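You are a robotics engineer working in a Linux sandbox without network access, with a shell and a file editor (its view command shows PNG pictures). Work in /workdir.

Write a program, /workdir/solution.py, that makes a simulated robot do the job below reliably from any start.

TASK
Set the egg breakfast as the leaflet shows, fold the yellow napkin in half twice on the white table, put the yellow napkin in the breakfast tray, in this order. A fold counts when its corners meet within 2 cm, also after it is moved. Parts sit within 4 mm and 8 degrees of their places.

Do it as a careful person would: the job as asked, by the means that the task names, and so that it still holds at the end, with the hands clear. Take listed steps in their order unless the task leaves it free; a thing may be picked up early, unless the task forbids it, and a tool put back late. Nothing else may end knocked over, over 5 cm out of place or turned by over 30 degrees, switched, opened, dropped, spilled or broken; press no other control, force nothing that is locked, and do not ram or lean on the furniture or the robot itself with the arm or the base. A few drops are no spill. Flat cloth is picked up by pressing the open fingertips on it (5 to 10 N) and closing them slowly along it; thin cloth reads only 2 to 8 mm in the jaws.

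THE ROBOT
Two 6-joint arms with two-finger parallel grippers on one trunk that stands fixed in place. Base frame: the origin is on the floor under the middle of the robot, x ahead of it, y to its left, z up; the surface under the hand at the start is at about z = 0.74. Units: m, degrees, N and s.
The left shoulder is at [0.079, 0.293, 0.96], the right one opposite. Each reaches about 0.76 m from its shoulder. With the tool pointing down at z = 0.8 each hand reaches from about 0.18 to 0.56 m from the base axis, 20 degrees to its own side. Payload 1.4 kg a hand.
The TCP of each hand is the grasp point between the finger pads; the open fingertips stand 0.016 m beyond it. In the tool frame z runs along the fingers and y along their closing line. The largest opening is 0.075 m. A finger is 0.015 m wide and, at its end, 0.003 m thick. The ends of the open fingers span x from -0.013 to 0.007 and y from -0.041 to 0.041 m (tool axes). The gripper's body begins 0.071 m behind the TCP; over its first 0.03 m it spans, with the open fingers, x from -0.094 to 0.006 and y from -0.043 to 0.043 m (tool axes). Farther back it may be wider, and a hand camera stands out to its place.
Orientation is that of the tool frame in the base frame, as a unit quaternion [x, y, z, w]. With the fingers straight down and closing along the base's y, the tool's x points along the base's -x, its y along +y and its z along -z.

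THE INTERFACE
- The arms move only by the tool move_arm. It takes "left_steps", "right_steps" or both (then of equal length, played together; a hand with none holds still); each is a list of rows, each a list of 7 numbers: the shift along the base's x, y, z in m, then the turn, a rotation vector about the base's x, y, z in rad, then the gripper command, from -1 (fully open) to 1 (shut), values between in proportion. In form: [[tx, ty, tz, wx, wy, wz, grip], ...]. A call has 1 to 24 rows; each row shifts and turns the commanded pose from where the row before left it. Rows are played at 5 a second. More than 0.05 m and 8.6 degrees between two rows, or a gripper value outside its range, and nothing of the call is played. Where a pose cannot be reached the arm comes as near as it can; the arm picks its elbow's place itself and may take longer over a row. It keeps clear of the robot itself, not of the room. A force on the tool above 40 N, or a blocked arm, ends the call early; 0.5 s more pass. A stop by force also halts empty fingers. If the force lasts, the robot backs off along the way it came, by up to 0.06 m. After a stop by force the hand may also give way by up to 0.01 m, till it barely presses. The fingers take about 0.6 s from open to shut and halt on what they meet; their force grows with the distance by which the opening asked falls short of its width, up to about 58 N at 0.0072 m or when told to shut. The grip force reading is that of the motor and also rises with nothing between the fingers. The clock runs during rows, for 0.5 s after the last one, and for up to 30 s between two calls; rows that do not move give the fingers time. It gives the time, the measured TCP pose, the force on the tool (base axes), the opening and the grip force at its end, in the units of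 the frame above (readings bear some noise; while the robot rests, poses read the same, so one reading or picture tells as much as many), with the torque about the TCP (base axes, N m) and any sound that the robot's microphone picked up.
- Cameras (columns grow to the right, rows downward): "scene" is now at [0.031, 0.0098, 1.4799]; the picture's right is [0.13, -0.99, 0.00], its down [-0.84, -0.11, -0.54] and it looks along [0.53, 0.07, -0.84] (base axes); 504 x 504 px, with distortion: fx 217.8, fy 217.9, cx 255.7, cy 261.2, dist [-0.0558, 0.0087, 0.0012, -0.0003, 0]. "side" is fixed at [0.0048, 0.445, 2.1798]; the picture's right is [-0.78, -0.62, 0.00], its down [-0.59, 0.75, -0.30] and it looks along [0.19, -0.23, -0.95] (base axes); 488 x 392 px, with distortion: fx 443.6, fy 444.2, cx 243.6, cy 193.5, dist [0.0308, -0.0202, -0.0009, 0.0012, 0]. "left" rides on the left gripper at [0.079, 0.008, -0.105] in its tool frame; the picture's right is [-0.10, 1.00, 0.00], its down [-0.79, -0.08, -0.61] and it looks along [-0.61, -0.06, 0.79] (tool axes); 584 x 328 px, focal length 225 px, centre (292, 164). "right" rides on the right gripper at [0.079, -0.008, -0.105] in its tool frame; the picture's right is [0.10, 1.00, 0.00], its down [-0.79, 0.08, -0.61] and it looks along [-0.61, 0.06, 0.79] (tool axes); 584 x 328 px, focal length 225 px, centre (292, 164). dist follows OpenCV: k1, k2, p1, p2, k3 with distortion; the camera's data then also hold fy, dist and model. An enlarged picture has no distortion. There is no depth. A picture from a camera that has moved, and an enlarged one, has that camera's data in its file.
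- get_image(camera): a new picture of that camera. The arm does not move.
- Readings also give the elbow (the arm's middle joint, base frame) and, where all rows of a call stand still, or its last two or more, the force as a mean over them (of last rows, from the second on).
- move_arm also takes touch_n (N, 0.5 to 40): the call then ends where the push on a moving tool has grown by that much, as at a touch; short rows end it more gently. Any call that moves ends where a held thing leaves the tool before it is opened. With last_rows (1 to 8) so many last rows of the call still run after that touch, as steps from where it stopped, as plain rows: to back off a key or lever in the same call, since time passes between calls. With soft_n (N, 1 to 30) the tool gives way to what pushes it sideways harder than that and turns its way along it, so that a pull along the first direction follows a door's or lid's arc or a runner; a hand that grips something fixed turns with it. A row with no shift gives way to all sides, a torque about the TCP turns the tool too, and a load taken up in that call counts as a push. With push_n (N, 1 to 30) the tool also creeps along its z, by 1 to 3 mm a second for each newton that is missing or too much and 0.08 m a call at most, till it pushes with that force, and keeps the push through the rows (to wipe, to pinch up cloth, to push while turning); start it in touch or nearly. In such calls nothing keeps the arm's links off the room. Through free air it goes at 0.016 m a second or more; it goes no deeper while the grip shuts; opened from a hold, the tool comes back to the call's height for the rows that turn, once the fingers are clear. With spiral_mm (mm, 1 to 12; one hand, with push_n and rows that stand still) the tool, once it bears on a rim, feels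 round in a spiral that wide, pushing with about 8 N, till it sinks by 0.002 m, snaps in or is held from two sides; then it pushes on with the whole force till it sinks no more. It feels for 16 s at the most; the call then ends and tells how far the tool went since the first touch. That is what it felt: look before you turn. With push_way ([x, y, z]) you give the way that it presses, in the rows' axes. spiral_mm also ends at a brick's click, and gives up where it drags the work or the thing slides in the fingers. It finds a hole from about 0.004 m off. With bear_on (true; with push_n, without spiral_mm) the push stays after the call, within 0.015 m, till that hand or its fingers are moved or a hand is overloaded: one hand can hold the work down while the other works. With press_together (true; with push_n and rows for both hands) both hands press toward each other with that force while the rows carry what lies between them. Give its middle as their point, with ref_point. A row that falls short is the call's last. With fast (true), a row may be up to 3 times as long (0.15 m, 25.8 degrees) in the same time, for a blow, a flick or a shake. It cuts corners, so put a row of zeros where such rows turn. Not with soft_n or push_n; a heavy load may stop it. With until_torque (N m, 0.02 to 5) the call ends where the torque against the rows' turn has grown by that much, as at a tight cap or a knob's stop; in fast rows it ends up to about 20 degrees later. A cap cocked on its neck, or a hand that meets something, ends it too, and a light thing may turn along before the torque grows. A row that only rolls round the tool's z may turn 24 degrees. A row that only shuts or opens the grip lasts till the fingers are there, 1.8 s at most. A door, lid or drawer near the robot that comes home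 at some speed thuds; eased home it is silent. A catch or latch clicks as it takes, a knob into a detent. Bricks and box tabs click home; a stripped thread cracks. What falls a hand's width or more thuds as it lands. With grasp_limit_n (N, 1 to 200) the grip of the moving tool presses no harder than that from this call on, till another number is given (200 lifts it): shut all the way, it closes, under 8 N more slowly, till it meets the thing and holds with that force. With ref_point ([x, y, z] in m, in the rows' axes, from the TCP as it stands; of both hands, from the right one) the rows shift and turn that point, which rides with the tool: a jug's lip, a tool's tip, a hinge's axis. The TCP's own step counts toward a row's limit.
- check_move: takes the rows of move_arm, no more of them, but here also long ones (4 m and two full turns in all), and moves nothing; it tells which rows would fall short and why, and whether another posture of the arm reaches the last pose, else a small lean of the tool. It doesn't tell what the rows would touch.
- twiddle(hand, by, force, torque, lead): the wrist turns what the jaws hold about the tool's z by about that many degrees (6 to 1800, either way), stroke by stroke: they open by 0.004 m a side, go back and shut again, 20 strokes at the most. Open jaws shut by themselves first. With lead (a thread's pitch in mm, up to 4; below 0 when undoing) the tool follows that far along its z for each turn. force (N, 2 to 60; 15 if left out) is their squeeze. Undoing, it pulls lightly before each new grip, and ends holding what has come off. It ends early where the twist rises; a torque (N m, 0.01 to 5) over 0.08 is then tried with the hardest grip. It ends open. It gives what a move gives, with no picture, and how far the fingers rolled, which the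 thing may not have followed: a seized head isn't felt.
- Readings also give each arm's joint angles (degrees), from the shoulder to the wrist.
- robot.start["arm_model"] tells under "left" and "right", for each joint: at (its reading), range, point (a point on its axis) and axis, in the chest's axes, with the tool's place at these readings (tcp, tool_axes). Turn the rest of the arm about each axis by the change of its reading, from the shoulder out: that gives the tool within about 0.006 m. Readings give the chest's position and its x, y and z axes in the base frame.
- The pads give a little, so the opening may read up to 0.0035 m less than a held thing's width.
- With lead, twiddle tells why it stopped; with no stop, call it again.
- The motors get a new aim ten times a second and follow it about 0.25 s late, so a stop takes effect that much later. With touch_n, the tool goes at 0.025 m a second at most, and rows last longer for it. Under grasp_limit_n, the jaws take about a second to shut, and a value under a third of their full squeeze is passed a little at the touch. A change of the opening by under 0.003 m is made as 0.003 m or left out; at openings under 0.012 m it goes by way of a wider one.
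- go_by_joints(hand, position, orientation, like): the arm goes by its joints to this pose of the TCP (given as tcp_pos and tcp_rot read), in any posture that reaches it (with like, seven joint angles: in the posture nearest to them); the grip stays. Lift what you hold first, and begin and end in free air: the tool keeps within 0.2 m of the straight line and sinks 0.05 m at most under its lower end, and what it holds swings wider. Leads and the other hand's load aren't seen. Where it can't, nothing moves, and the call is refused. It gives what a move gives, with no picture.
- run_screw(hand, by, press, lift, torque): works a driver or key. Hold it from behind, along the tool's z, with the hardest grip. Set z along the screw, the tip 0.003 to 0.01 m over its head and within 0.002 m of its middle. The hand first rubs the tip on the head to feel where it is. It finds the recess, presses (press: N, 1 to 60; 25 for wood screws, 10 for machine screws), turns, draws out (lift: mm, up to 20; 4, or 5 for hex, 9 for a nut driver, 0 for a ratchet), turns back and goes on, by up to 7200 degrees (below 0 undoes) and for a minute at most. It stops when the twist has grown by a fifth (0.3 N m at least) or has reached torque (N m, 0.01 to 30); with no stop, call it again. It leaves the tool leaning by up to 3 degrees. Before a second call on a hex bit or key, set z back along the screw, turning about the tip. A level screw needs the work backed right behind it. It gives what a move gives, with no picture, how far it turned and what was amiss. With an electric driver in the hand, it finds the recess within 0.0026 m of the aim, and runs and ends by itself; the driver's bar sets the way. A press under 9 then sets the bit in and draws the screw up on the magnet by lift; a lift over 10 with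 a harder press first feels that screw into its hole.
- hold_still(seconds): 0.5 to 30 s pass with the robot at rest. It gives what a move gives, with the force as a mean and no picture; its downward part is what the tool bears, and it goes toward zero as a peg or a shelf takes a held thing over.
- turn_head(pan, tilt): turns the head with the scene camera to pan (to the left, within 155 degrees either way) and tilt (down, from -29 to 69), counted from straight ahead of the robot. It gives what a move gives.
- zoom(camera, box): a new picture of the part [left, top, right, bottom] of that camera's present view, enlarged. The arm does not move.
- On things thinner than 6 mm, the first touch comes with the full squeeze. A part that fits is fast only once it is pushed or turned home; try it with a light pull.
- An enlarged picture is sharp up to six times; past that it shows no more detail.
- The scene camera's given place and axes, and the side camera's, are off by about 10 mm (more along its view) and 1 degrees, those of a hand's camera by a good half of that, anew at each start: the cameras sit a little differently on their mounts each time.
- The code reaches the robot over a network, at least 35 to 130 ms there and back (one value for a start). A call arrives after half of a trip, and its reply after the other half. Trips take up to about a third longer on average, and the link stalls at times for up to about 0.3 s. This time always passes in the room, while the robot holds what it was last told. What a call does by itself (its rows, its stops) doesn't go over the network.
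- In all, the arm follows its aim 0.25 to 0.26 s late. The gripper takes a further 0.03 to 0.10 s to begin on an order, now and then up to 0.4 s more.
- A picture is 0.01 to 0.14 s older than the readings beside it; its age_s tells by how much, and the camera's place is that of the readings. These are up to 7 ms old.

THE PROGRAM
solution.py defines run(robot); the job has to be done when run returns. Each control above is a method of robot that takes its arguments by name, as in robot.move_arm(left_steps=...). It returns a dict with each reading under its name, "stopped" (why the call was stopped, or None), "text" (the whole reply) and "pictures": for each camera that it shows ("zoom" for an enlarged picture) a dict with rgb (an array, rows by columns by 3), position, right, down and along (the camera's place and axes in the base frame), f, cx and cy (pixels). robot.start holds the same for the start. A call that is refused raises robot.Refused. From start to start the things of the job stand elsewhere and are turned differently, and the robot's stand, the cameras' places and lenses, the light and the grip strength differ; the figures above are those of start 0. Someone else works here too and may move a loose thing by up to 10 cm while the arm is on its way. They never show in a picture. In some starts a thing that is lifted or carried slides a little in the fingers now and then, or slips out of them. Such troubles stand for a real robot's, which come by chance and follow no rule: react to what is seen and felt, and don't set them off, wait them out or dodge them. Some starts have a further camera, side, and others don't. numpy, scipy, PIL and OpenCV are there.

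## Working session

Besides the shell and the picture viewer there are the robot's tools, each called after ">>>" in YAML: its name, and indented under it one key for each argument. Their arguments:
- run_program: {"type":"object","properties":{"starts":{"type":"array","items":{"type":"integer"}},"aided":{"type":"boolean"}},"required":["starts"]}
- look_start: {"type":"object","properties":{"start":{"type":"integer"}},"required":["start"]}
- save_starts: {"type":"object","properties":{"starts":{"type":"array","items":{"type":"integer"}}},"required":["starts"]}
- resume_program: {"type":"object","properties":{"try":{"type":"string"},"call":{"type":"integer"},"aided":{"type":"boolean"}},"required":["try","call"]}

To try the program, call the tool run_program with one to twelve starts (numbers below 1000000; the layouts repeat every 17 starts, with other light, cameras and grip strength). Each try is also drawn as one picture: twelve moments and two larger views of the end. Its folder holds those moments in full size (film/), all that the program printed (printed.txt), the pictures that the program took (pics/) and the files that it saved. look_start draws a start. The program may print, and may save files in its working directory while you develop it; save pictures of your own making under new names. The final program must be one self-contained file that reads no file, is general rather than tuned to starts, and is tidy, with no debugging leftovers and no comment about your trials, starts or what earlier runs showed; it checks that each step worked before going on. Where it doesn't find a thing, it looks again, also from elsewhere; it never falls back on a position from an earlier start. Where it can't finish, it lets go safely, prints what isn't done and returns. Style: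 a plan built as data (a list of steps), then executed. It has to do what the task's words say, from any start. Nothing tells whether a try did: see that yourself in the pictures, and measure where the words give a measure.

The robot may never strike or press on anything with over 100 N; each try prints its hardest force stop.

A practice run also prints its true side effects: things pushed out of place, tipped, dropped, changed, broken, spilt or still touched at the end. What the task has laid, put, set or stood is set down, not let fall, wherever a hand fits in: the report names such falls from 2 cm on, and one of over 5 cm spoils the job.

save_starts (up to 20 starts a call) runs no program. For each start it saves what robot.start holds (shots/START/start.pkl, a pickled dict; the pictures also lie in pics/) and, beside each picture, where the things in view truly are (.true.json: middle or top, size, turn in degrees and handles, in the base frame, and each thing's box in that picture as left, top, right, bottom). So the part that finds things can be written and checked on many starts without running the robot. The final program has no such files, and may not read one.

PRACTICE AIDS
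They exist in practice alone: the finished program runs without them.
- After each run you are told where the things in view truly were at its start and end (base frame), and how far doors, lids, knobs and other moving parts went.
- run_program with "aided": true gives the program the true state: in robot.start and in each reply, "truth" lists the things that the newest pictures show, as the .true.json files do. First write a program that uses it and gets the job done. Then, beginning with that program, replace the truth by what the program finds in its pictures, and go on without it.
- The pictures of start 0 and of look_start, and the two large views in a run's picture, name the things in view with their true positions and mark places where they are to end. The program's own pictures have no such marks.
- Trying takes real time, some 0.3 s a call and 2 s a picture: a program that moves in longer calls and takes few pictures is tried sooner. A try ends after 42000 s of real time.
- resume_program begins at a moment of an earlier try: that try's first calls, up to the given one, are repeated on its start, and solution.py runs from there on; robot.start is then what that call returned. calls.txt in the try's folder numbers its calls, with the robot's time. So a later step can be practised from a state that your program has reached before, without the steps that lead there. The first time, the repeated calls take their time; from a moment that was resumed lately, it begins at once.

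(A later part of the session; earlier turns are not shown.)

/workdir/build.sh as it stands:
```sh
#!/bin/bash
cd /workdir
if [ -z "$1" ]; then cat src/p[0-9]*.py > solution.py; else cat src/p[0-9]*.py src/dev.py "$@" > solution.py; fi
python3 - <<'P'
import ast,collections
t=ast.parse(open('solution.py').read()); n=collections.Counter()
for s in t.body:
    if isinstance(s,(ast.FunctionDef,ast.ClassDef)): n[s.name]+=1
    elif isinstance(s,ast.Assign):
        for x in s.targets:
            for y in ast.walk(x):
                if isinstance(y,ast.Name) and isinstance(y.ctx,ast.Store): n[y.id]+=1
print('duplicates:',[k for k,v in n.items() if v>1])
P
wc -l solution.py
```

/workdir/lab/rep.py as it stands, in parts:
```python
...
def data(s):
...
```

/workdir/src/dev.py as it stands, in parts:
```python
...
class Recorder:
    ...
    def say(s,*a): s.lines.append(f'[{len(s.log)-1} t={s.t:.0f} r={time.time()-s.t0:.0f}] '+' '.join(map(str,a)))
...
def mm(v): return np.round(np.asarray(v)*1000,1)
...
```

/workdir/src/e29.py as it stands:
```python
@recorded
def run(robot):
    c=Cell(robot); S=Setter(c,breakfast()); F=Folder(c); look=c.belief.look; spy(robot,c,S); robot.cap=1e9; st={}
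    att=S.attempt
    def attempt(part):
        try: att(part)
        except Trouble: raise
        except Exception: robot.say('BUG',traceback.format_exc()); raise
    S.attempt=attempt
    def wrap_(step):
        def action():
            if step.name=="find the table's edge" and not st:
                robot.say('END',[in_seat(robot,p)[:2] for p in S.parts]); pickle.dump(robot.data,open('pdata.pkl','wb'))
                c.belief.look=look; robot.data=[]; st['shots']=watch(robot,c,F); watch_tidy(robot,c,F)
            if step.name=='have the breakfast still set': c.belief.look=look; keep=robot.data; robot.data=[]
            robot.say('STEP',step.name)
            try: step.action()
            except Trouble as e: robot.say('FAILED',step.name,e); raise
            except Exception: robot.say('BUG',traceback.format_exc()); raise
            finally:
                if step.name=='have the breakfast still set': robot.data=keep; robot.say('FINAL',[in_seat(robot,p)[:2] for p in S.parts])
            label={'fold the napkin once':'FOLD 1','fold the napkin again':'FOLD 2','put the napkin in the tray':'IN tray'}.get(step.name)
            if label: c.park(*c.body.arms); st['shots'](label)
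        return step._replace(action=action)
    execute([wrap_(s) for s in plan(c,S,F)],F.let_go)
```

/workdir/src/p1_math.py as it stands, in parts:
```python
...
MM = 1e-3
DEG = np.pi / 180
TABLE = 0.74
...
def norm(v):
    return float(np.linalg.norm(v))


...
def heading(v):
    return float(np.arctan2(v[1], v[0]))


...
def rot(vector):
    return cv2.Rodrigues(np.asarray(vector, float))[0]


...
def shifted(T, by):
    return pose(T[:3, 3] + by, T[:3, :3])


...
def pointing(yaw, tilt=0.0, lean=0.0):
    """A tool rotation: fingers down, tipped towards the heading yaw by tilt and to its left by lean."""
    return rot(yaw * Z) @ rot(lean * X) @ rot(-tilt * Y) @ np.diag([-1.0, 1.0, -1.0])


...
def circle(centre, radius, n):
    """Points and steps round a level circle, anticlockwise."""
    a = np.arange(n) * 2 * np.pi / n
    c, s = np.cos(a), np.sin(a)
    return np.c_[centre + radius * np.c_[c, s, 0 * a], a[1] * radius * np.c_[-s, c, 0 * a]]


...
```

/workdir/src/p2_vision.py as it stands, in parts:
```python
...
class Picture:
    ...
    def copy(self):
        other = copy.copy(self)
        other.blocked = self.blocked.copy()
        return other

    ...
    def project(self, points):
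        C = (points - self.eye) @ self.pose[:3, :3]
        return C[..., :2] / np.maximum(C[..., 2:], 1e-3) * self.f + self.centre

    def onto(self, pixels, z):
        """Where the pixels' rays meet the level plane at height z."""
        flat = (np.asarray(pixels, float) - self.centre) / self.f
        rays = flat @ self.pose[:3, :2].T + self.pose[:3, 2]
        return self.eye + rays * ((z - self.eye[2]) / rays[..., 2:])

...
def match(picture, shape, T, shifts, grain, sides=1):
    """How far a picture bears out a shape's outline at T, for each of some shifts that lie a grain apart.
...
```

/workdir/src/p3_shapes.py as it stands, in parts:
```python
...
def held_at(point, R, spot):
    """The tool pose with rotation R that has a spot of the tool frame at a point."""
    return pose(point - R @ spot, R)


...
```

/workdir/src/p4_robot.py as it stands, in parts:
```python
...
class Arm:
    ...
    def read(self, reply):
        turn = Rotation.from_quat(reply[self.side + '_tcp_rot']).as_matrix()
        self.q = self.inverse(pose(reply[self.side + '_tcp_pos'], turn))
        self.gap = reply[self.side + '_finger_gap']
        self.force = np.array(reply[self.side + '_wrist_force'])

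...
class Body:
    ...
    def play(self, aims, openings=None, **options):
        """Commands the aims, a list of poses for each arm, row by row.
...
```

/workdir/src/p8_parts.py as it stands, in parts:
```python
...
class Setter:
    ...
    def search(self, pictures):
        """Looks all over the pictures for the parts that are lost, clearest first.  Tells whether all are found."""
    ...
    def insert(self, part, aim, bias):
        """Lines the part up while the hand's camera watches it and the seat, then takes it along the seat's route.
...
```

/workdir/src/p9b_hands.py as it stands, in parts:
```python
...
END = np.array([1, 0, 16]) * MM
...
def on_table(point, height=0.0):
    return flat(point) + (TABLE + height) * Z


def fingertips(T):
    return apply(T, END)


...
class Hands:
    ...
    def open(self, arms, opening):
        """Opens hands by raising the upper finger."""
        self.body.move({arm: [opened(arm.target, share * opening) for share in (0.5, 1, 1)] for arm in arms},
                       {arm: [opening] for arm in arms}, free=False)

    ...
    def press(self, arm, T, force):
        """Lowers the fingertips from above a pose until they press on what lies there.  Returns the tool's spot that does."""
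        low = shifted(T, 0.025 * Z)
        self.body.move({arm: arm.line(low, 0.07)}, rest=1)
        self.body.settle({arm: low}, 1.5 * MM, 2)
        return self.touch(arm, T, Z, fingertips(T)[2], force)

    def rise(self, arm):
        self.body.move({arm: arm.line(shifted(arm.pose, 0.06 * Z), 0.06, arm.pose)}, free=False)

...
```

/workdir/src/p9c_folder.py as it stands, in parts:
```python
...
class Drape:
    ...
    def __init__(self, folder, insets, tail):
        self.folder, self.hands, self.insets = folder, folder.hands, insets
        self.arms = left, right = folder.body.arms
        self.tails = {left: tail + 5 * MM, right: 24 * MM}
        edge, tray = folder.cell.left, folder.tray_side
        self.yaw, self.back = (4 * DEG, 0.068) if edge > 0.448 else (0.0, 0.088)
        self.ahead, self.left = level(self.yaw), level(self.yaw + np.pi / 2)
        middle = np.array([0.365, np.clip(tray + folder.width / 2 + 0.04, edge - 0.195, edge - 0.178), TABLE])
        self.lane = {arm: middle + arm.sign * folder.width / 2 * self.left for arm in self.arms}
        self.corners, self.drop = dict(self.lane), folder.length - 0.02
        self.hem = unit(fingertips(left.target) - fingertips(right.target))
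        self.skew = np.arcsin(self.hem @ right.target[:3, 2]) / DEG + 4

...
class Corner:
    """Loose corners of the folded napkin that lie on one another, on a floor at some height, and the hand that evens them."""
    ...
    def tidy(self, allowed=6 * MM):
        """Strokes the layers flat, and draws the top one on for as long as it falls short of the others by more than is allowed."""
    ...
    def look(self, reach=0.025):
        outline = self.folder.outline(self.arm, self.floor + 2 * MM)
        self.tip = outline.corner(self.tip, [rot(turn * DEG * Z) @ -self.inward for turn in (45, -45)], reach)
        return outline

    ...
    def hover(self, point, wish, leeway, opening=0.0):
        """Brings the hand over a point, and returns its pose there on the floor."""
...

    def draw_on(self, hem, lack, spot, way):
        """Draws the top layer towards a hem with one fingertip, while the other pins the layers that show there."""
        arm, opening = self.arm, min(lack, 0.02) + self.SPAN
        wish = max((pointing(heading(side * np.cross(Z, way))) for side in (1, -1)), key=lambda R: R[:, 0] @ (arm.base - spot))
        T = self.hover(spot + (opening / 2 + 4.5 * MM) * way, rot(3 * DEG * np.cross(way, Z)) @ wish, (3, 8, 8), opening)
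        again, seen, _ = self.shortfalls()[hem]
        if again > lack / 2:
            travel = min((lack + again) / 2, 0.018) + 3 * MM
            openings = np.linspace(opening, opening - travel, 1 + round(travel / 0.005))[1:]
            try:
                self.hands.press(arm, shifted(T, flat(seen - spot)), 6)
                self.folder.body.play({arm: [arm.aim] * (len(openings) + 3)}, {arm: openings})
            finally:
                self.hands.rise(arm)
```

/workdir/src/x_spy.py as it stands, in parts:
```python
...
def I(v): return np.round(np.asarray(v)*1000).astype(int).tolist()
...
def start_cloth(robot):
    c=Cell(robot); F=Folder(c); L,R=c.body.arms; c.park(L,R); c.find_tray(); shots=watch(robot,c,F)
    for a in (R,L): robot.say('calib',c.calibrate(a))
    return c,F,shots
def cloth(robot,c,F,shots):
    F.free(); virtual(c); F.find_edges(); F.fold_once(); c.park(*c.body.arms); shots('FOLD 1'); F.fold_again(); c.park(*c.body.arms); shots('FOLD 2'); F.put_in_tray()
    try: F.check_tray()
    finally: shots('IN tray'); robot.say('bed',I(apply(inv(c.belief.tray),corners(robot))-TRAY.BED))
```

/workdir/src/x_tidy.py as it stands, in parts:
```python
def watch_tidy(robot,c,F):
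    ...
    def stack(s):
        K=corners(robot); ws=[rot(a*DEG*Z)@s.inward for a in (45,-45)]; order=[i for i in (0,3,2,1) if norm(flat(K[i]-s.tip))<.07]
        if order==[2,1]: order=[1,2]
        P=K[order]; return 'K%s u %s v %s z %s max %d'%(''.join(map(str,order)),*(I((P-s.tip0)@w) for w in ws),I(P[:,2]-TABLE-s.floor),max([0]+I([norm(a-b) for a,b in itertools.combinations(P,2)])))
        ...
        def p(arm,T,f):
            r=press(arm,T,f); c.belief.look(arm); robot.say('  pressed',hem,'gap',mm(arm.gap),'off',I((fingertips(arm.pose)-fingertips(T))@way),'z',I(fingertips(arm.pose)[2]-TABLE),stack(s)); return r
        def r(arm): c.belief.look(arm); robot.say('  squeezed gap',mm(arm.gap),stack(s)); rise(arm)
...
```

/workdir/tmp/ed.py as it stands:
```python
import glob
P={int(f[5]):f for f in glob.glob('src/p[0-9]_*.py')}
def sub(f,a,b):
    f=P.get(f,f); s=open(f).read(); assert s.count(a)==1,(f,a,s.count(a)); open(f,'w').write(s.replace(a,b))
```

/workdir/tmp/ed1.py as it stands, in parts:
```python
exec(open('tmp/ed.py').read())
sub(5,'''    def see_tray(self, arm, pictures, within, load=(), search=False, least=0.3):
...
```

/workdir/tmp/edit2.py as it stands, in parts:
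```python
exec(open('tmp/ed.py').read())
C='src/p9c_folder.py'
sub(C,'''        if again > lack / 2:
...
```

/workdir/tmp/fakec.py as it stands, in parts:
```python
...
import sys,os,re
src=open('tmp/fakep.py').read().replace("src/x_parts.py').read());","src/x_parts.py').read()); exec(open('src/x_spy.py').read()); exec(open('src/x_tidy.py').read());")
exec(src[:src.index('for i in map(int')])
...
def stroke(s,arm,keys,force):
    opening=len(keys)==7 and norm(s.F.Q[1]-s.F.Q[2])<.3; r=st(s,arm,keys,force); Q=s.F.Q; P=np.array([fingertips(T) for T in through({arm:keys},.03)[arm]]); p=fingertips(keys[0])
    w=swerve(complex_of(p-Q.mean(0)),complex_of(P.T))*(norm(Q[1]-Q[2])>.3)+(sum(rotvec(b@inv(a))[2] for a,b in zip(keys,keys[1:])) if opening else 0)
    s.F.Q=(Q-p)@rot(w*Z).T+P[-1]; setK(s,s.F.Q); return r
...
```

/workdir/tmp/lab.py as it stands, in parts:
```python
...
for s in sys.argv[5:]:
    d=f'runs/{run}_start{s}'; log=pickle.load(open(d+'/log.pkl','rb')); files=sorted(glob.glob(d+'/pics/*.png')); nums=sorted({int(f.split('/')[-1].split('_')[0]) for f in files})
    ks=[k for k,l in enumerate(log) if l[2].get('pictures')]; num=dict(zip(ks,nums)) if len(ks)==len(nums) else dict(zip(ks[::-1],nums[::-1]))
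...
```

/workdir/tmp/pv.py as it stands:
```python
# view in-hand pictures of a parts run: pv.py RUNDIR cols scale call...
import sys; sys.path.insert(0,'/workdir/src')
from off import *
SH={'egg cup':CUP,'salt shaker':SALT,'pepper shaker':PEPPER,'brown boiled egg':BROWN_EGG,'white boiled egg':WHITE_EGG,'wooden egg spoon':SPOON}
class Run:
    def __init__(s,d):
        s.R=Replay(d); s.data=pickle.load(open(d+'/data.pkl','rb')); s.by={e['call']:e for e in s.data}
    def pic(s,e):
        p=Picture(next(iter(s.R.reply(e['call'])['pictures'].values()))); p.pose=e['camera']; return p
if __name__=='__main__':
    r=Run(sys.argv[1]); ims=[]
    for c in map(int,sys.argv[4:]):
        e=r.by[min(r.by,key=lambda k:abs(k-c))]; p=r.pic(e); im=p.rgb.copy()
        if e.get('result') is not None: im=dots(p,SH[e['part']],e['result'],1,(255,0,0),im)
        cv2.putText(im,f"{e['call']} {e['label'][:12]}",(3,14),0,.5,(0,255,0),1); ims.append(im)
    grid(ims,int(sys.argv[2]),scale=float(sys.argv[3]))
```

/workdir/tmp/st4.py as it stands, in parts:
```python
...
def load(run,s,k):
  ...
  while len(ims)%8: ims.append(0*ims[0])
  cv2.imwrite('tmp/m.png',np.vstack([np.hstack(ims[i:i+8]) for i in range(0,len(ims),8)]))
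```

```bash
cd /workdir; cat > tmp/k19.py <<'E'
import sys,re,json,glob,pickle,numpy as np
from scipy.spatial.transform import Rotation
A=[];N=[]
for run in sys.argv[1:]:
  for d in sorted(glob.glob(f'runs/{run}_start*')):
    L=open(d+'/log.txt').read().split('\n'); s=d.split('start')[1]; S={}; D={e['call']:e for e in pickle.load(open(d+'/data.pkl','rb')) if 'K' in e}
    for l in L:
        m=re.search(r'^\[(\d+).*\] +(both|hang 0|fold \d|release \d|FOLD \d|lay out \d) (\[\[.*?\]\])',l)
        if m: S[m.group(2)]=D[int(m.group(1))]
    if 'FOLD 1' not in S or s in('285','204','280'): continue
    last=[k for k in S if re.match(r'fold \d',k)][-1]; rel=[k for k in S if k.startswith('release')][-1]
    tool=lambda e,i=3:1e3*(e['K'][i]-e['arms'][1][:3,3])@e['arms'][1][:3,:3]
    e=S[last]; K=e['K']; left=(K[1]-K[0])*[1,1,0]; left/=np.linalg.norm(left); B=np.c_[np.cross(left,[0,0,1]),-left,[0,0,1]]
    tip=e['arms'][1][:3,3]+e['arms'][1][:3,:3]@[.001,0,.016]
    eff=1e3*(S[rel]['K'][3]-S[rel]['K'][0]+K[0]-tip)@B; ins=json.loads(re.search(r'insets (\[.*?\])',next(l for l in L if 'insets' in l)).group(1))[1]
    A.append(np.r_[tool(S['both']),tool(S['hang 0']),tool(e),eff,ins]); N.append(s)
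A=np.array(A); np.set_printoptions(precision=0,suppress=True,linewidth=200)
for i in np.argsort(A[:,9]): print(N[i],A[i,:3],A[i,3:6],A[i,6:9],'eff',A[i,9:12],int(A[i,12]))
np.set_printoptions(precision=2); print(A.mean(0),A.std(0),sep='\n'); print(np.corrcoef(A.T)[[9,10]])
E
python3 tmp/k19.py 035 037 038
```

```text
243 [ 27. -21.   6.] [29. 11.  7.] [27. -9.  9.] eff [-46.  22. -12.] 27
247 [ 34. -12.  -3.] [27. 14. -8.] [30.  5. -3.] eff [-40.  24. -21.] 26
299 [39.  7.  2.] [ 21. -18.  16.] [ 36. -12.   7.] eff [-39.  23. -12.] 35
293 [ 36. -14.   6.] [34. 11. -1.] [33. 14.  3.] eff [-38.  24. -23.] 28
242 [ 43. -12.   1.] [42. 12. -0.] [39. 17.  5.] eff [-38.  30. -22.] 38
290 [ 41. -12.   0.] [37.  8. -3.] [38. 12.  3.] eff [-36.  28. -23.] 31
303 [ 35. -12.   6.] [ 27. -19.  16.] [ 29. -17.  13.] eff [-35.  20.  -2.] 34
283 [ 42. -12.   1.] [34. 15. -3.] [37. 12. -1.] eff [-35.  28. -17.] 26
288 [ 36. -10.  -4.] [ 30.  10. -11.] [31.  4. -8.] eff [-33.  26. -12.] 32
287 [ 39. -13.   1.] [30.  9. -5.] [35.  8. -1.] eff [-32.  23. -17.] 28
254 [ 42. -17.  -2.] [37. 15. -6.] [35. 14. -1.] eff [-32.  35. -22.] 37
244 [ 38. -13.   2.] [39. 10.  5.] [40.  2.  6.] eff [-30.  33. -19.] 32
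276 [ 37. -15.  -4.] [23. 21. -9.] [31. 15. -6.] eff [-30.  28. -20.] 30
297 [ 34. -11.  -1.] [35. -1. -3.] [34. 11. -1.] eff [-30.  29. -21.] 43
238 [ 38. -16.   1.] [28. 13. -5.] [34.  1.  2.] eff [-30.  25. -18.] 25
252 [ 26. -20.   6.] [30.  5.  8.] [33. -6. 12.] eff [-26.  25. -13.] 30
279 [ 35. -15.  -1.] [34.  8.  2.] [35.  5.  2.] eff [-26.  29. -17.] 34
291 [ 34. -12.   6.] [30. 16.  1.] [29. 10. 12.] eff [-25.  18. -19.] 25
295 [ 38. -10.   2.] [36. 15. -3.] [36.  3. -2.] eff [-25.  32. -17.] 34
277 [ 47. -16.  -4.] [35. 21. -5.] [43.  2. -2.] eff [-25.  41. -13.] 35
248 [ 41. -14.  -0.] [44.  7.  4.] [41. 16. 10.] eff [-24.  41. -22.] 35
240 [ 28. -16.   3.] [32.  8. -0.] [27. -9.  6.] eff [-23.  28. -17.] 32
251 [ 33. -14.  10.] [34.  9. 11.] [35. -5. 13.] eff [-23.  32. -15.] 31
278 [ 36. -16.  -2.] [37. 11.  2.] [38. -1.  3.] eff [-22.  30. -20.] 33
282 [ 37. -19.  -2.] [39.  6.  0.] [40. -1.  2.] eff [-21.  34. -17.] 33
289 [ 26. -17.   5.] [34.  6. -0.] [34.  3.  6.] eff [-21.  28. -15.] 29
275 [ 29. -19.   3.] [28. 14.  3.] [37.  5.  8.] eff [-20.  26. -14.] 26
281 [ 20. -18.   7.] [29. 13.  2.] [31.  6.  8.] eff [-20.  23. -19.] 26
241 [ 37. -22.  -1.] [32. 13.  3.] [38. -3.  4.] eff [-19.  32. -15.] 29
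301 [ 23. -15.   7.] [31.  5.  2.] [29. -4.  5.] eff [-18.  26. -17.] 30
239 [ 32. -21.   5.] [27.  5.  3.] [31. -6. 13.] eff [-17.  36. -11.] 26
286 [33. -8. 11.] [26.  2. 30.] [33.  1. 27.] eff [-7. 28. -1.] 31
273 [ 31. -21.   2.] [30.  9. -1.] [40.  1.  8.] eff [ -7.  36. -18.] 28
302 [ 28. -15.  17.] [34. -3. 21.] [30.  9. 24.] eff [ -6.  24. -20.] 35
[ 34.6  -14.37   2.47  32.14   8.29   2.17  34.39   2.97   5.43 -26.43  28.4  -16.47  31.  ]
[6.02 5.22 4.58 5.01 8.45 8.48 4.06 8.29 7.27 9.25 5.34 4.98 4.14]
[[-0.39 -0.32  0.43  0.01 -0.01  0.38  0.12 -0.08  0.53  1.    0.32  0.18 -0.04]
 [ 0.41 -0.28 -0.34  0.53  0.3  -0.19  0.7   0.16 -0.13  0.32  1.   -0.15  0.35]]
```

```bash
cd /workdir; cat > tmp/cz.py <<'E'
# crops of the head zoom around the packet: cz.py label size run:start ...
import sys,re; sys.path.insert(0,'tmp'); sys.path.insert(0,'src')
from pv import *
ims=[]; labels=sys.argv[1].split(','); size=float(sys.argv[2])
for a in sys.argv[4:]:
    run,s=a.split(':'); d=f'runs/{run}_start{s}'; r=Run(d); L=open(d+'/log.txt').read().split('\n')
    for lab in labels:
        k=[int(l[1:].split()[0]) for l in L if re.search(r'\] +'+lab+r' \[\[',l)][0]; e=r.by[k]; p=r.pic(e); K=e['K']; c=K[0]+[.07,.085,0] if lab!='FOLD 1' else K[0]+[.07,.17,0]
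        n=330; w=n*(1.7 if lab=='FOLD 1' else 1); u,v=np.meshgrid(np.arange(int(w)),np.arange(n)); P=np.c_[(c[0]+(n/2-v)*size/n).ravel(),(c[1]+(w/2-u)*size/n).ravel(),np.full(u.size,TABLE+.004)]
        q=p.project(P).reshape(n,-1,2).astype(np.float32); im=cv2.remap(p.rgb,q[...,0],q[...,1],cv2.INTER_CUBIC); im=np.clip((im.astype(float)-40)*200/np.percentile(im,90),0,255).astype(np.uint8).copy()
        for i,Q in enumerate(K):
            Q=p.onto(p.project(Q),TABLE+.004); x,y=int(w/2-(Q[1]-c[1])*n/size),int(n/2-(Q[0]-c[0])*n/size); cv2.circle(im,(x,y),2,[(255,0,0),(0,160,0),(0,0,255),(0,0,0)][i],-1)
        cv2.putText(im,s,(2,12),0,.45,(255,0,0),1); ims.append(im)
cols=int(sys.argv[3]); rows=[np.hstack(ims[i:i+cols]) for i in range(0,len(ims),cols)]; W=max(r.shape[1] for r in rows)
cv2.imwrite('tmp/m.png',np.vstack([np.pad(r,((0,0),(0,W-r.shape[1]),(0,0))) for r in rows])[...,::-1])
E
python3 tmp/cz.py "FOLD 1,FOLD 2" .25 4 038:290 038:299 038:303 038:297 038:302 038:287 038:295 038:301 && echo ok
```

```text
ok
```

View /workdir/tmp/m.png

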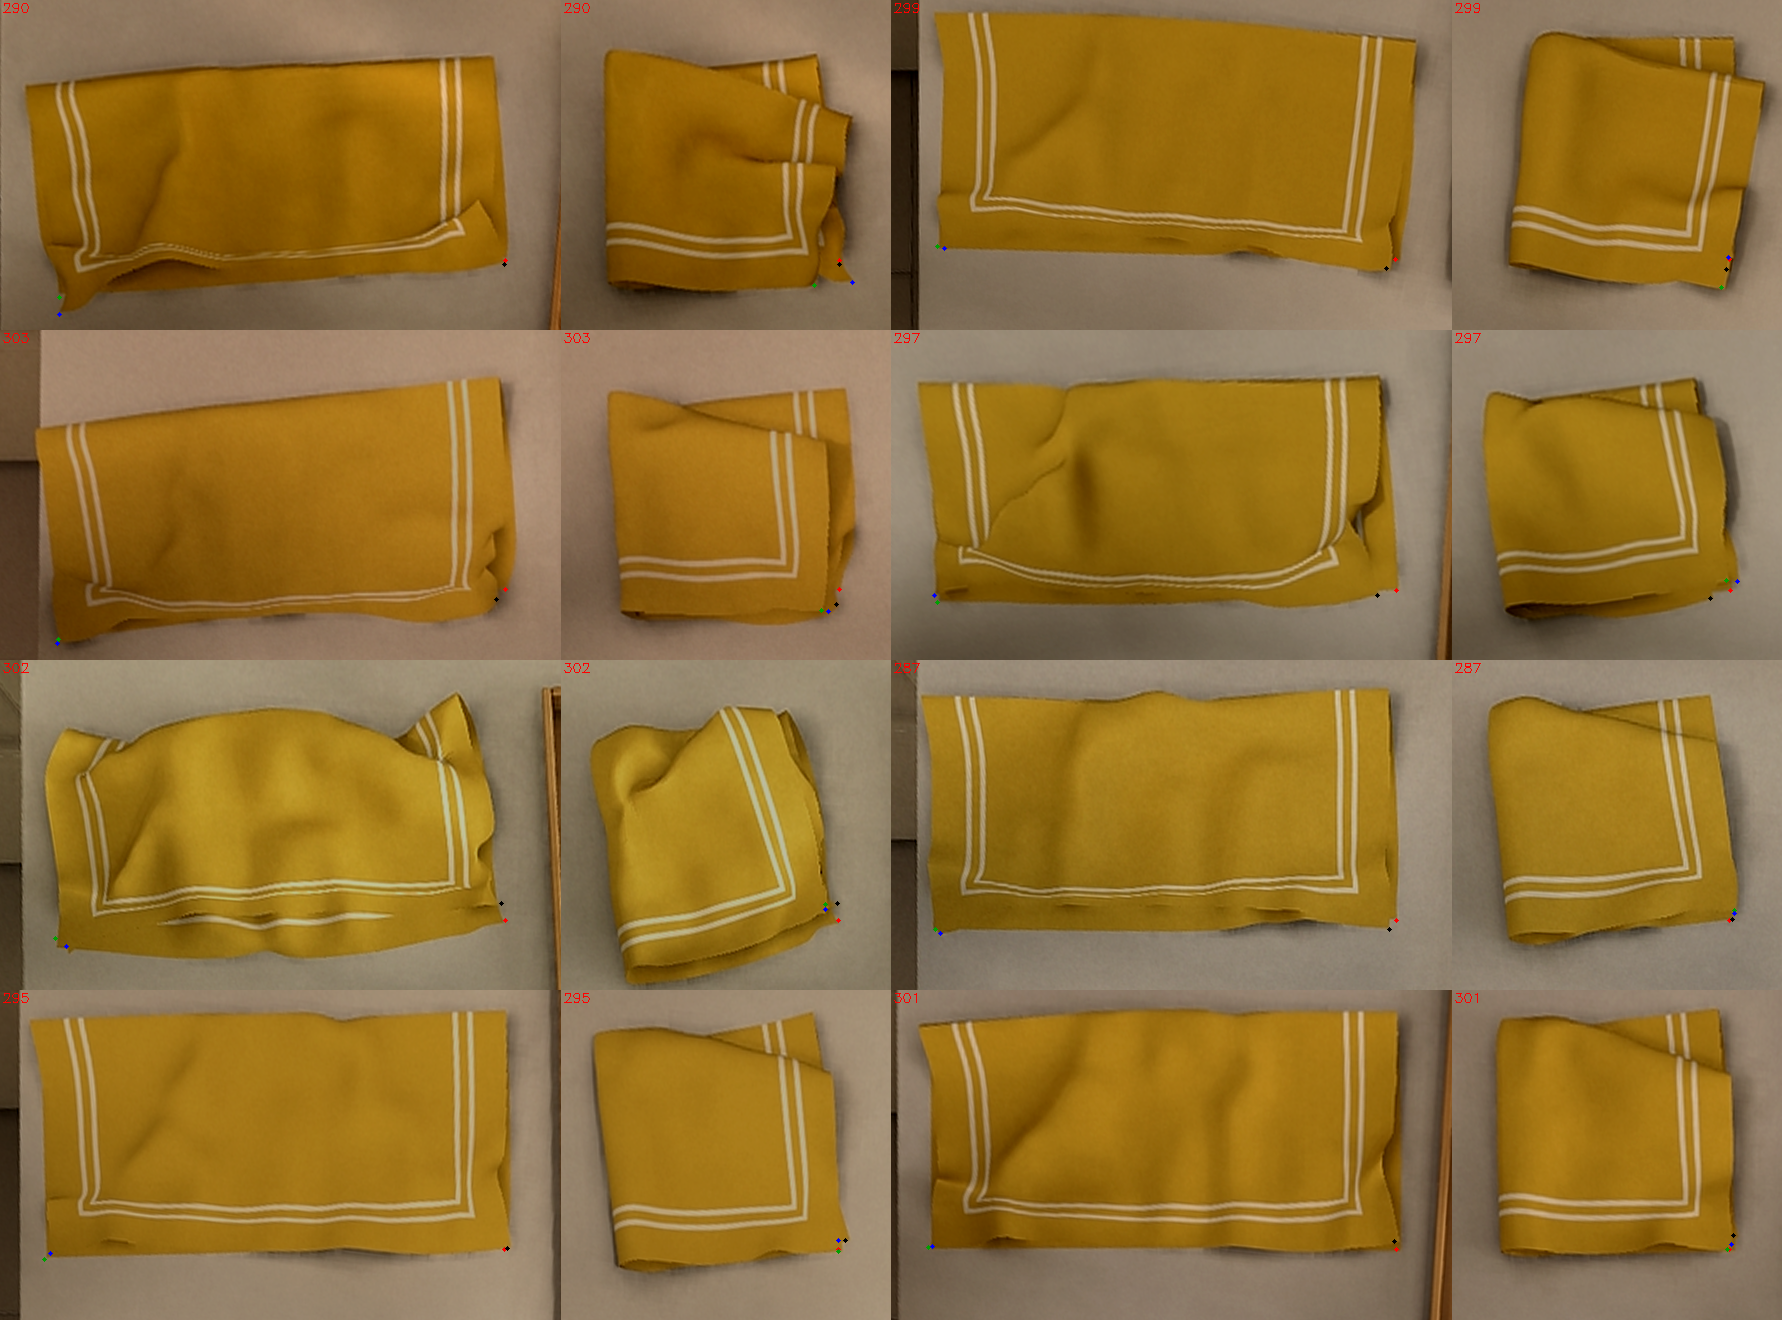

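```bash
cd /workdir; ls runs/038_start301/film | head -20; python3 tmp/lab.py 038 0.75 4 "fold again 0,fold again 1,fold again 2,fold again 4,fold again 0+L,fold again 1+L,fold again 2+L,FOLD 2" 301 295 && echo ok
```

```text
00_0s.png
01_25s.png
02_72s.png
03_98s.png
04_126s.png
05_182s.png
06_304s.png
07_395s.png
08_503s.png
09_627s.png
10_868s.png
11_989s.png
ok
```

View /workdir/tmp/m.png

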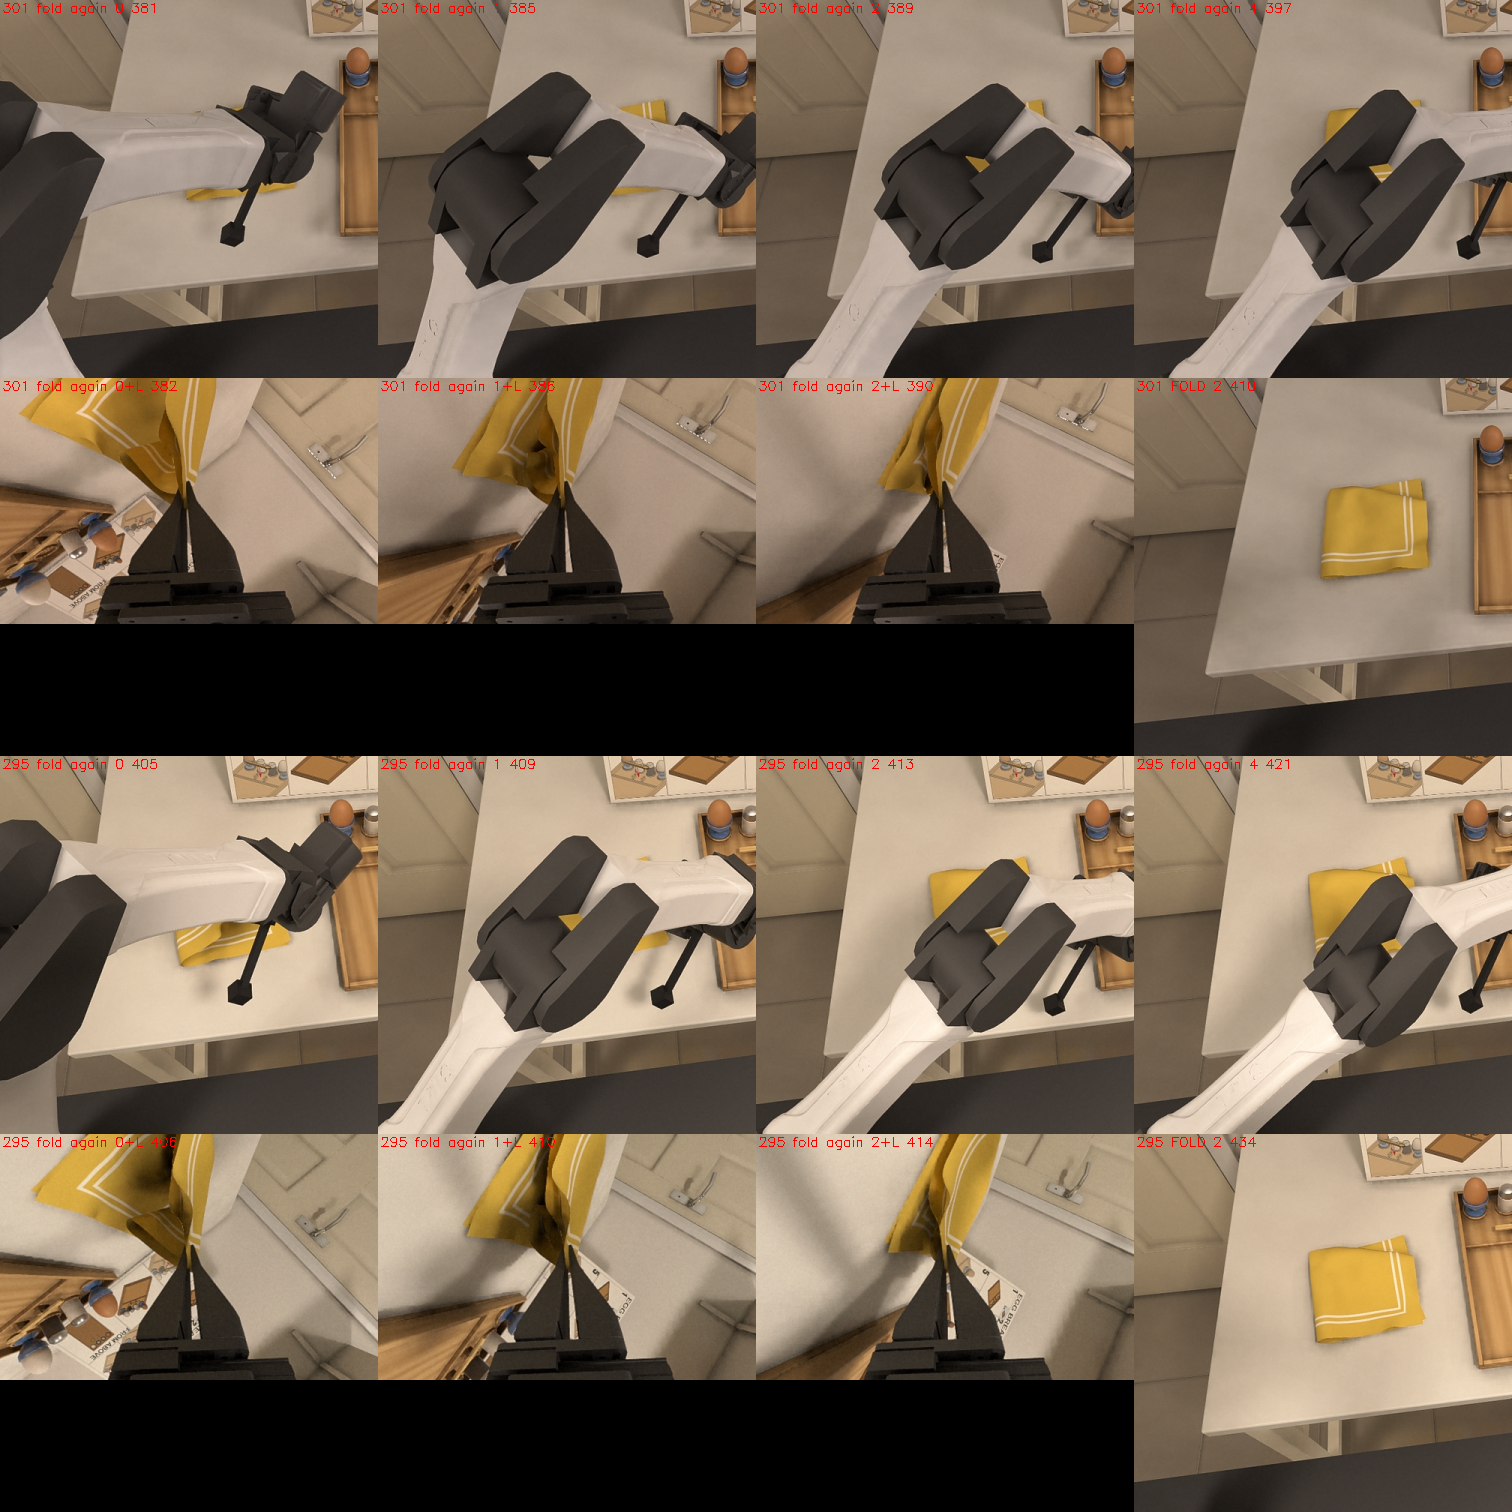

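```bash
cd /workdir; python3 - <<'E'
exec(open('tmp/ed.py').read())
C='src/p9c_folder.py'
sub(C,"{left: tail + 5 * MM, right: 24 * MM}","{left: tail + 10 * MM, right: 30 * MM}")
sub(C,'''    def draw_on(self, hem, lack, spot, way):
        """Draws the top layer towards a hem with one fingertip, while the other pins the layers that show there."""
        arm, opening = self.arm, min(lack, 0.02) + self.SPAN
        wish = max((pointing(heading(side * np.cross(Z, way))) for side in (1, -1)), key=lambda R: R[:, 0] @ (arm.base - spot))
        T = self.hover(spot + (opening / 2 + 4.5 * MM) * way, rot(3 * DEG * np.cross(way, Z)) @ wish, (3, 8, 8), opening)''','''    def across(self, way):
        """The tool's rotation that points down and closes along a way."""
        return max((pointing(heading(side * np.cross(Z, way))) for side in (1, -1)), key=lambda R: R[:, 0] @ (self.arm.base - self.tip))

    def square(self, hem, depth):
        """Pushes the layers that stick out at a hem in by so much, with the shut fingers sliding on the floor."""
        way, along = (rot(sign * (45 - 90 * hem) * DEG * Z) @ self.inward for sign in (1, -1))
        offset = 9 * MM * along - 12 * MM * way
        T = self.hover(self.tip + offset, self.across(way), (8, 8, 12))
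        self.look()
        T = held_at(on_table(self.tip + offset, self.floor), T[:3, :3], END)
        self.hands.stroke(self.arm, [T, shifted(T, (9 * MM + depth) * way)], 2)

    def draw_on(self, hem, lack, spot, way):
        """Draws the top layer towards a hem with one fingertip, while the other pins the layers that show there."""
        arm, opening = self.arm, min(lack, 0.02) + self.SPAN
        T = self.hover(spot + (opening / 2 + 4.5 * MM) * way, rot(3 * DEG * np.cross(way, Z)) @ self.across(way), (3, 8, 8), opening)''')
s=open('src/x_tidy.py').read()
s+='''    return stack
'''
open('src/x_tidy.py','w').write(s)
open('src/e31.py','w').write('''@recorded
def run(robot):
    c,F,shots=start_cloth(robot); stack=watch_tidy(robot,c,F); tidy=Corner.tidy; H=F.hands; n=[int(abs(robot.start['left_tcp_pos'][1])*1e4+.5)]
    def pinned(s,hem,depth):
        arm=s.arm; way,along=(rot(sign*(45-90*hem)*DEG*Z)@s.inward for sign in (1,-1)); opening=.05; offset=9*MM*along+(opening/2-8*MM)*way+2*MM*Z
        T=s.hover(s.tip+offset,rot(4*DEG*np.cross(way,Z))@s.across(way),(3,8,8),opening); s.look(); T=held_at(on_table(s.tip,s.floor)+offset,T[:3,:3],END)
        openings=np.linspace(opening,opening-8*MM-depth,6)[1:]
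        try:
            H.press(arm,T,5); c.belief.look(arm); robot.say('  sq down',stack(s)); c.body.play({arm:[arm.aim]*8},{arm:openings}); c.belief.look(arm); robot.say('  sq in gap',mm(arm.gap),stack(s))
        finally: H.rise(arm)
    def free(s,hem,depth):
        mv=c.body.move
        def move(paths,*a,**k):
            r=mv(paths,*a,**k)
            if 'pushes' in k and sys._getframe(1).f_code.co_name=='stroke':
                c.belief.look(s.arm); robot.say('  sq in finger',I([(fingertips(s.arm.pose)-s.tip0)@rot(a*DEG*Z)@s.inward for a in (45,-45)]),stack(s))
            return r
        c.body.move=move
        try: s.square(hem,depth)
        finally: c.body.move=mv
    def ti(s,*a):
        tidy(s,*a); n[0]+=1; kind,depth=[(free,10),(free,18),(pinned,14)][n[0]%3]
        if len(stack(s).split()[0])==3 and n[0]%2: return
        robot.say('SQUARE',kind.__name__,depth,stack(s))
        for hem in (0,1):
            try: kind(s,hem,depth*MM); c.belief.look(s.arm); robot.say('  sq out',hem,stack(s))
            except Trouble as e: robot.say('TROUBLE square',e)
        robot.say('SQUARED',stack(s))
    Corner.tidy=ti
    cloth(robot,c,F,shots)
''')
E
python3 tmp/fakec.py src/e31.py 8 13 10 | grep -E "==|J[0-9]|TROUBLE|ENDED|Error|SQUARE|sq in|File" | cut -c1-150; ./build.sh src/x_spy.py src/x_tidy.py src/e31.py
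```

```text
== 8 26 s
[117 t=169 r=18] SQUARE free 18 K2 u [-17] v [-45] z [0] max 0
[123 t=179 r=18]   sq in finger [15, 9] K2 u [-17] v [-45] z [0] max 0
[132 t=190 r=18]   sq in finger [9, 15] K2 u [27] v [0] z [0] max 0
[135 t=192 r=19] SQUARED K2 u [27] v [27] z [0] max 0
[153 t=218 r=19] SQUARE pinned 14 K3 u [-27] v [27] z [0] max 0
[159 t=227 r=19]   sq in gap 28.0 K3 u [-27] v [27] z [0] max 0
[167 t=237 r=19]   sq in gap 28.0 K3 u [-27] v [27] z [0] max 0
[169 t=239 r=19] SQUARED K3 u [-27] v [27] z [0] max 0
[226 t=330 r=23] SQUARE free 10 K3 u [0] v [0] z [0] max 0
[232 t=340 r=23]   sq in finger [7, 9] K3 u [0] v [0] z [0] max 0
[241 t=351 r=23]   sq in finger [9, 7] K2 u [19] v [0] z [0] max 0
[244 t=353 r=23] SQUARED K2 u [19] v [19] z [0] max 0
[294 t=442 r=26] SQUARE free 18 K u [] v [] z [] max 0
[300 t=451 r=26]   sq in finger [15, 9] K u [] v [] z [] max 0
[309 t=462 r=26]   sq in finger [9, 15] K u [] v [] z [] max 0
[312 t=464 r=26] SQUARED K u [] v [] z [] max 0
== 13 15 s
[117 t=179 r=12] SQUARE pinned 14 K2 u [-32] v [-40] z [0] max 0
[125 t=190 r=12]   sq in gap 28.0 K2 u [-32] v [-40] z [0] max 0
[135 t=203 r=12]   sq in gap 28.0 K2 u [-32] v [-40] z [0] max 0
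[137 t=205 r=12] SQUARED K2 u [-32] v [-40] z [0] max 0
[177 t=262 r=13] SQUARE free 10 K3 u [19] v [19] z [0] max 0
[185 t=273 r=13]   sq in finger [8, 9] K3 u [19] v [19] z [0] max 0
[196 t=286 r=13]   sq in finger [10, 7] K3 u [38] v [19] z [0] max 0
[199 t=288 r=13] SQUARED K3 u [38] v [38] z [0] max 0
[254 t=391 r=15] TROUBLE take the napkin cannot be gripped
[254 t=391 r=15] ENDED the napkin cannot be gripped
== 10 24 s
[130 t=194 r=9] SQUARE free 18 K u [] v [] z [] max 0
[136 t=204 r=9]   sq in finger [15, 9] K u [] v [] z [] max 0
[145 t=215 r=10]   sq in finger [9, 15] K u [] v [] z [] max 0
[148 t=217 r=10] SQUARED K u [] v [] z [] max 0
[172 t=268 r=11] SQUARE pinned 14 K u [] v [] z [] max 0
[180 t=279 r=11]   sq in gap 28.0 K u [] v [] z [] max 0
[190 t=291 r=11]   sq in gap 28.0 K u [] v [] z [] max 0
[192 t=293 r=11] SQUARED K u [] v [] z [] max 0
[208 t=330 r=13] stroke [501, 167] [0, 129] did [0, 129] l[25,14,-72]J74
[293 t=448 r=18] SQUARE free 10 K2 u [38] v [38] z [0] max 0
[301 t=459 r=19]   sq in finger [7, 9] K2 u [38] v [38] z [0] max 0
[312 t=473 r=19]   sq in finger [9, 7] K2 u [57] v [38] z [0] max 0
[315 t=474 r=19] SQUARED K u [] v [] z [] max 0
[409 t=631 r=24] SQUARE free 18 K u [] v [] z [] max 0
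[417 t=642 r=24]   sq in finger [15, 9] K u [] v [] z [] max 0
[428 t=656 r=24]   sq in finger [9, 15] K u [] v [] z [] max 0
[431 t=658 r=24] SQUARED K u [] v [] z [] max 0
duplicates: ['run']
3050 solution.py
```

```bash
cd /workdir && ./build.sh src/x_spy.py src/x_tidy.py src/e31.py && wc -l solution.py && cat src/e31.py && ls
```

```text
duplicates: ['run']
3050 solution.py
3050 solution.py
@recorded
def run(robot):
    c,F,shots=start_cloth(robot); stack=watch_tidy(robot,c,F); tidy=Corner.tidy; H=F.hands; n=[int(abs(robot.start['left_tcp_pos'][1])*1e4+.5)]
    def pinned(s,hem,depth):
        arm=s.arm; way,along=(rot(sign*(45-90*hem)*DEG*Z)@s.inward for sign in (1,-1)); opening=.05; offset=9*MM*along+(opening/2-8*MM)*way+2*MM*Z
        T=s.hover(s.tip+offset,rot(4*DEG*np.cross(way,Z))@s.across(way),(3,8,8),opening); s.look(); T=held_at(on_table(s.tip,s.floor)+offset,T[:3,:3],END)
        openings=np.linspace(opening,opening-8*MM-depth,6)[1:]
        try:
            H.press(arm,T,5); c.belief.look(arm); robot.say('  sq down',stack(s)); c.body.play({arm:[arm.aim]*8},{arm:openings}); c.belief.look(arm); robot.say('  sq in gap',mm(arm.gap),stack(s))
        finally: H.rise(arm)
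    def free(s,hem,depth):
        mv=c.body.move
        def move(paths,*a,**k):
            r=mv(paths,*a,**k)
            if 'pushes' in k and sys._getframe(1).f_code.co_name=='stroke':
                c.belief.look(s.arm); robot.say('  sq in finger',I([(fingertips(s.arm.pose)-s.tip0)@rot(a*DEG*Z)@s.inward for a in (45,-45)]),stack(s))
            return r
        c.body.move=move
        try: s.square(hem,depth)
        finally: c.body.move=mv
    def ti(s,*a):
        tidy(s,*a); n[0]+=1; kind,depth=[(free,10),(free,18),(pinned,14)][n[0]%3]
        if len(stack(s).split()[0])==3 and n[0]%2: return
        robot.say('SQUARE',kind.__name__,depth,stack(s))
        for hem in (0,1):
            try: kind(s,hem,depth*MM); c.belief.look(s.arm); robot.say('  sq out',hem,stack(s))
            except Trouble as e: robot.say('TROUBLE square',e)
        robot.say('SQUARED',stack(s))
    Corner.tidy=ti
    cloth(robot,c,F,shots)
build.sh
lab
mont.py
old
pics
runs
shots
solution.py
src
start0
tmp
tmp2
```

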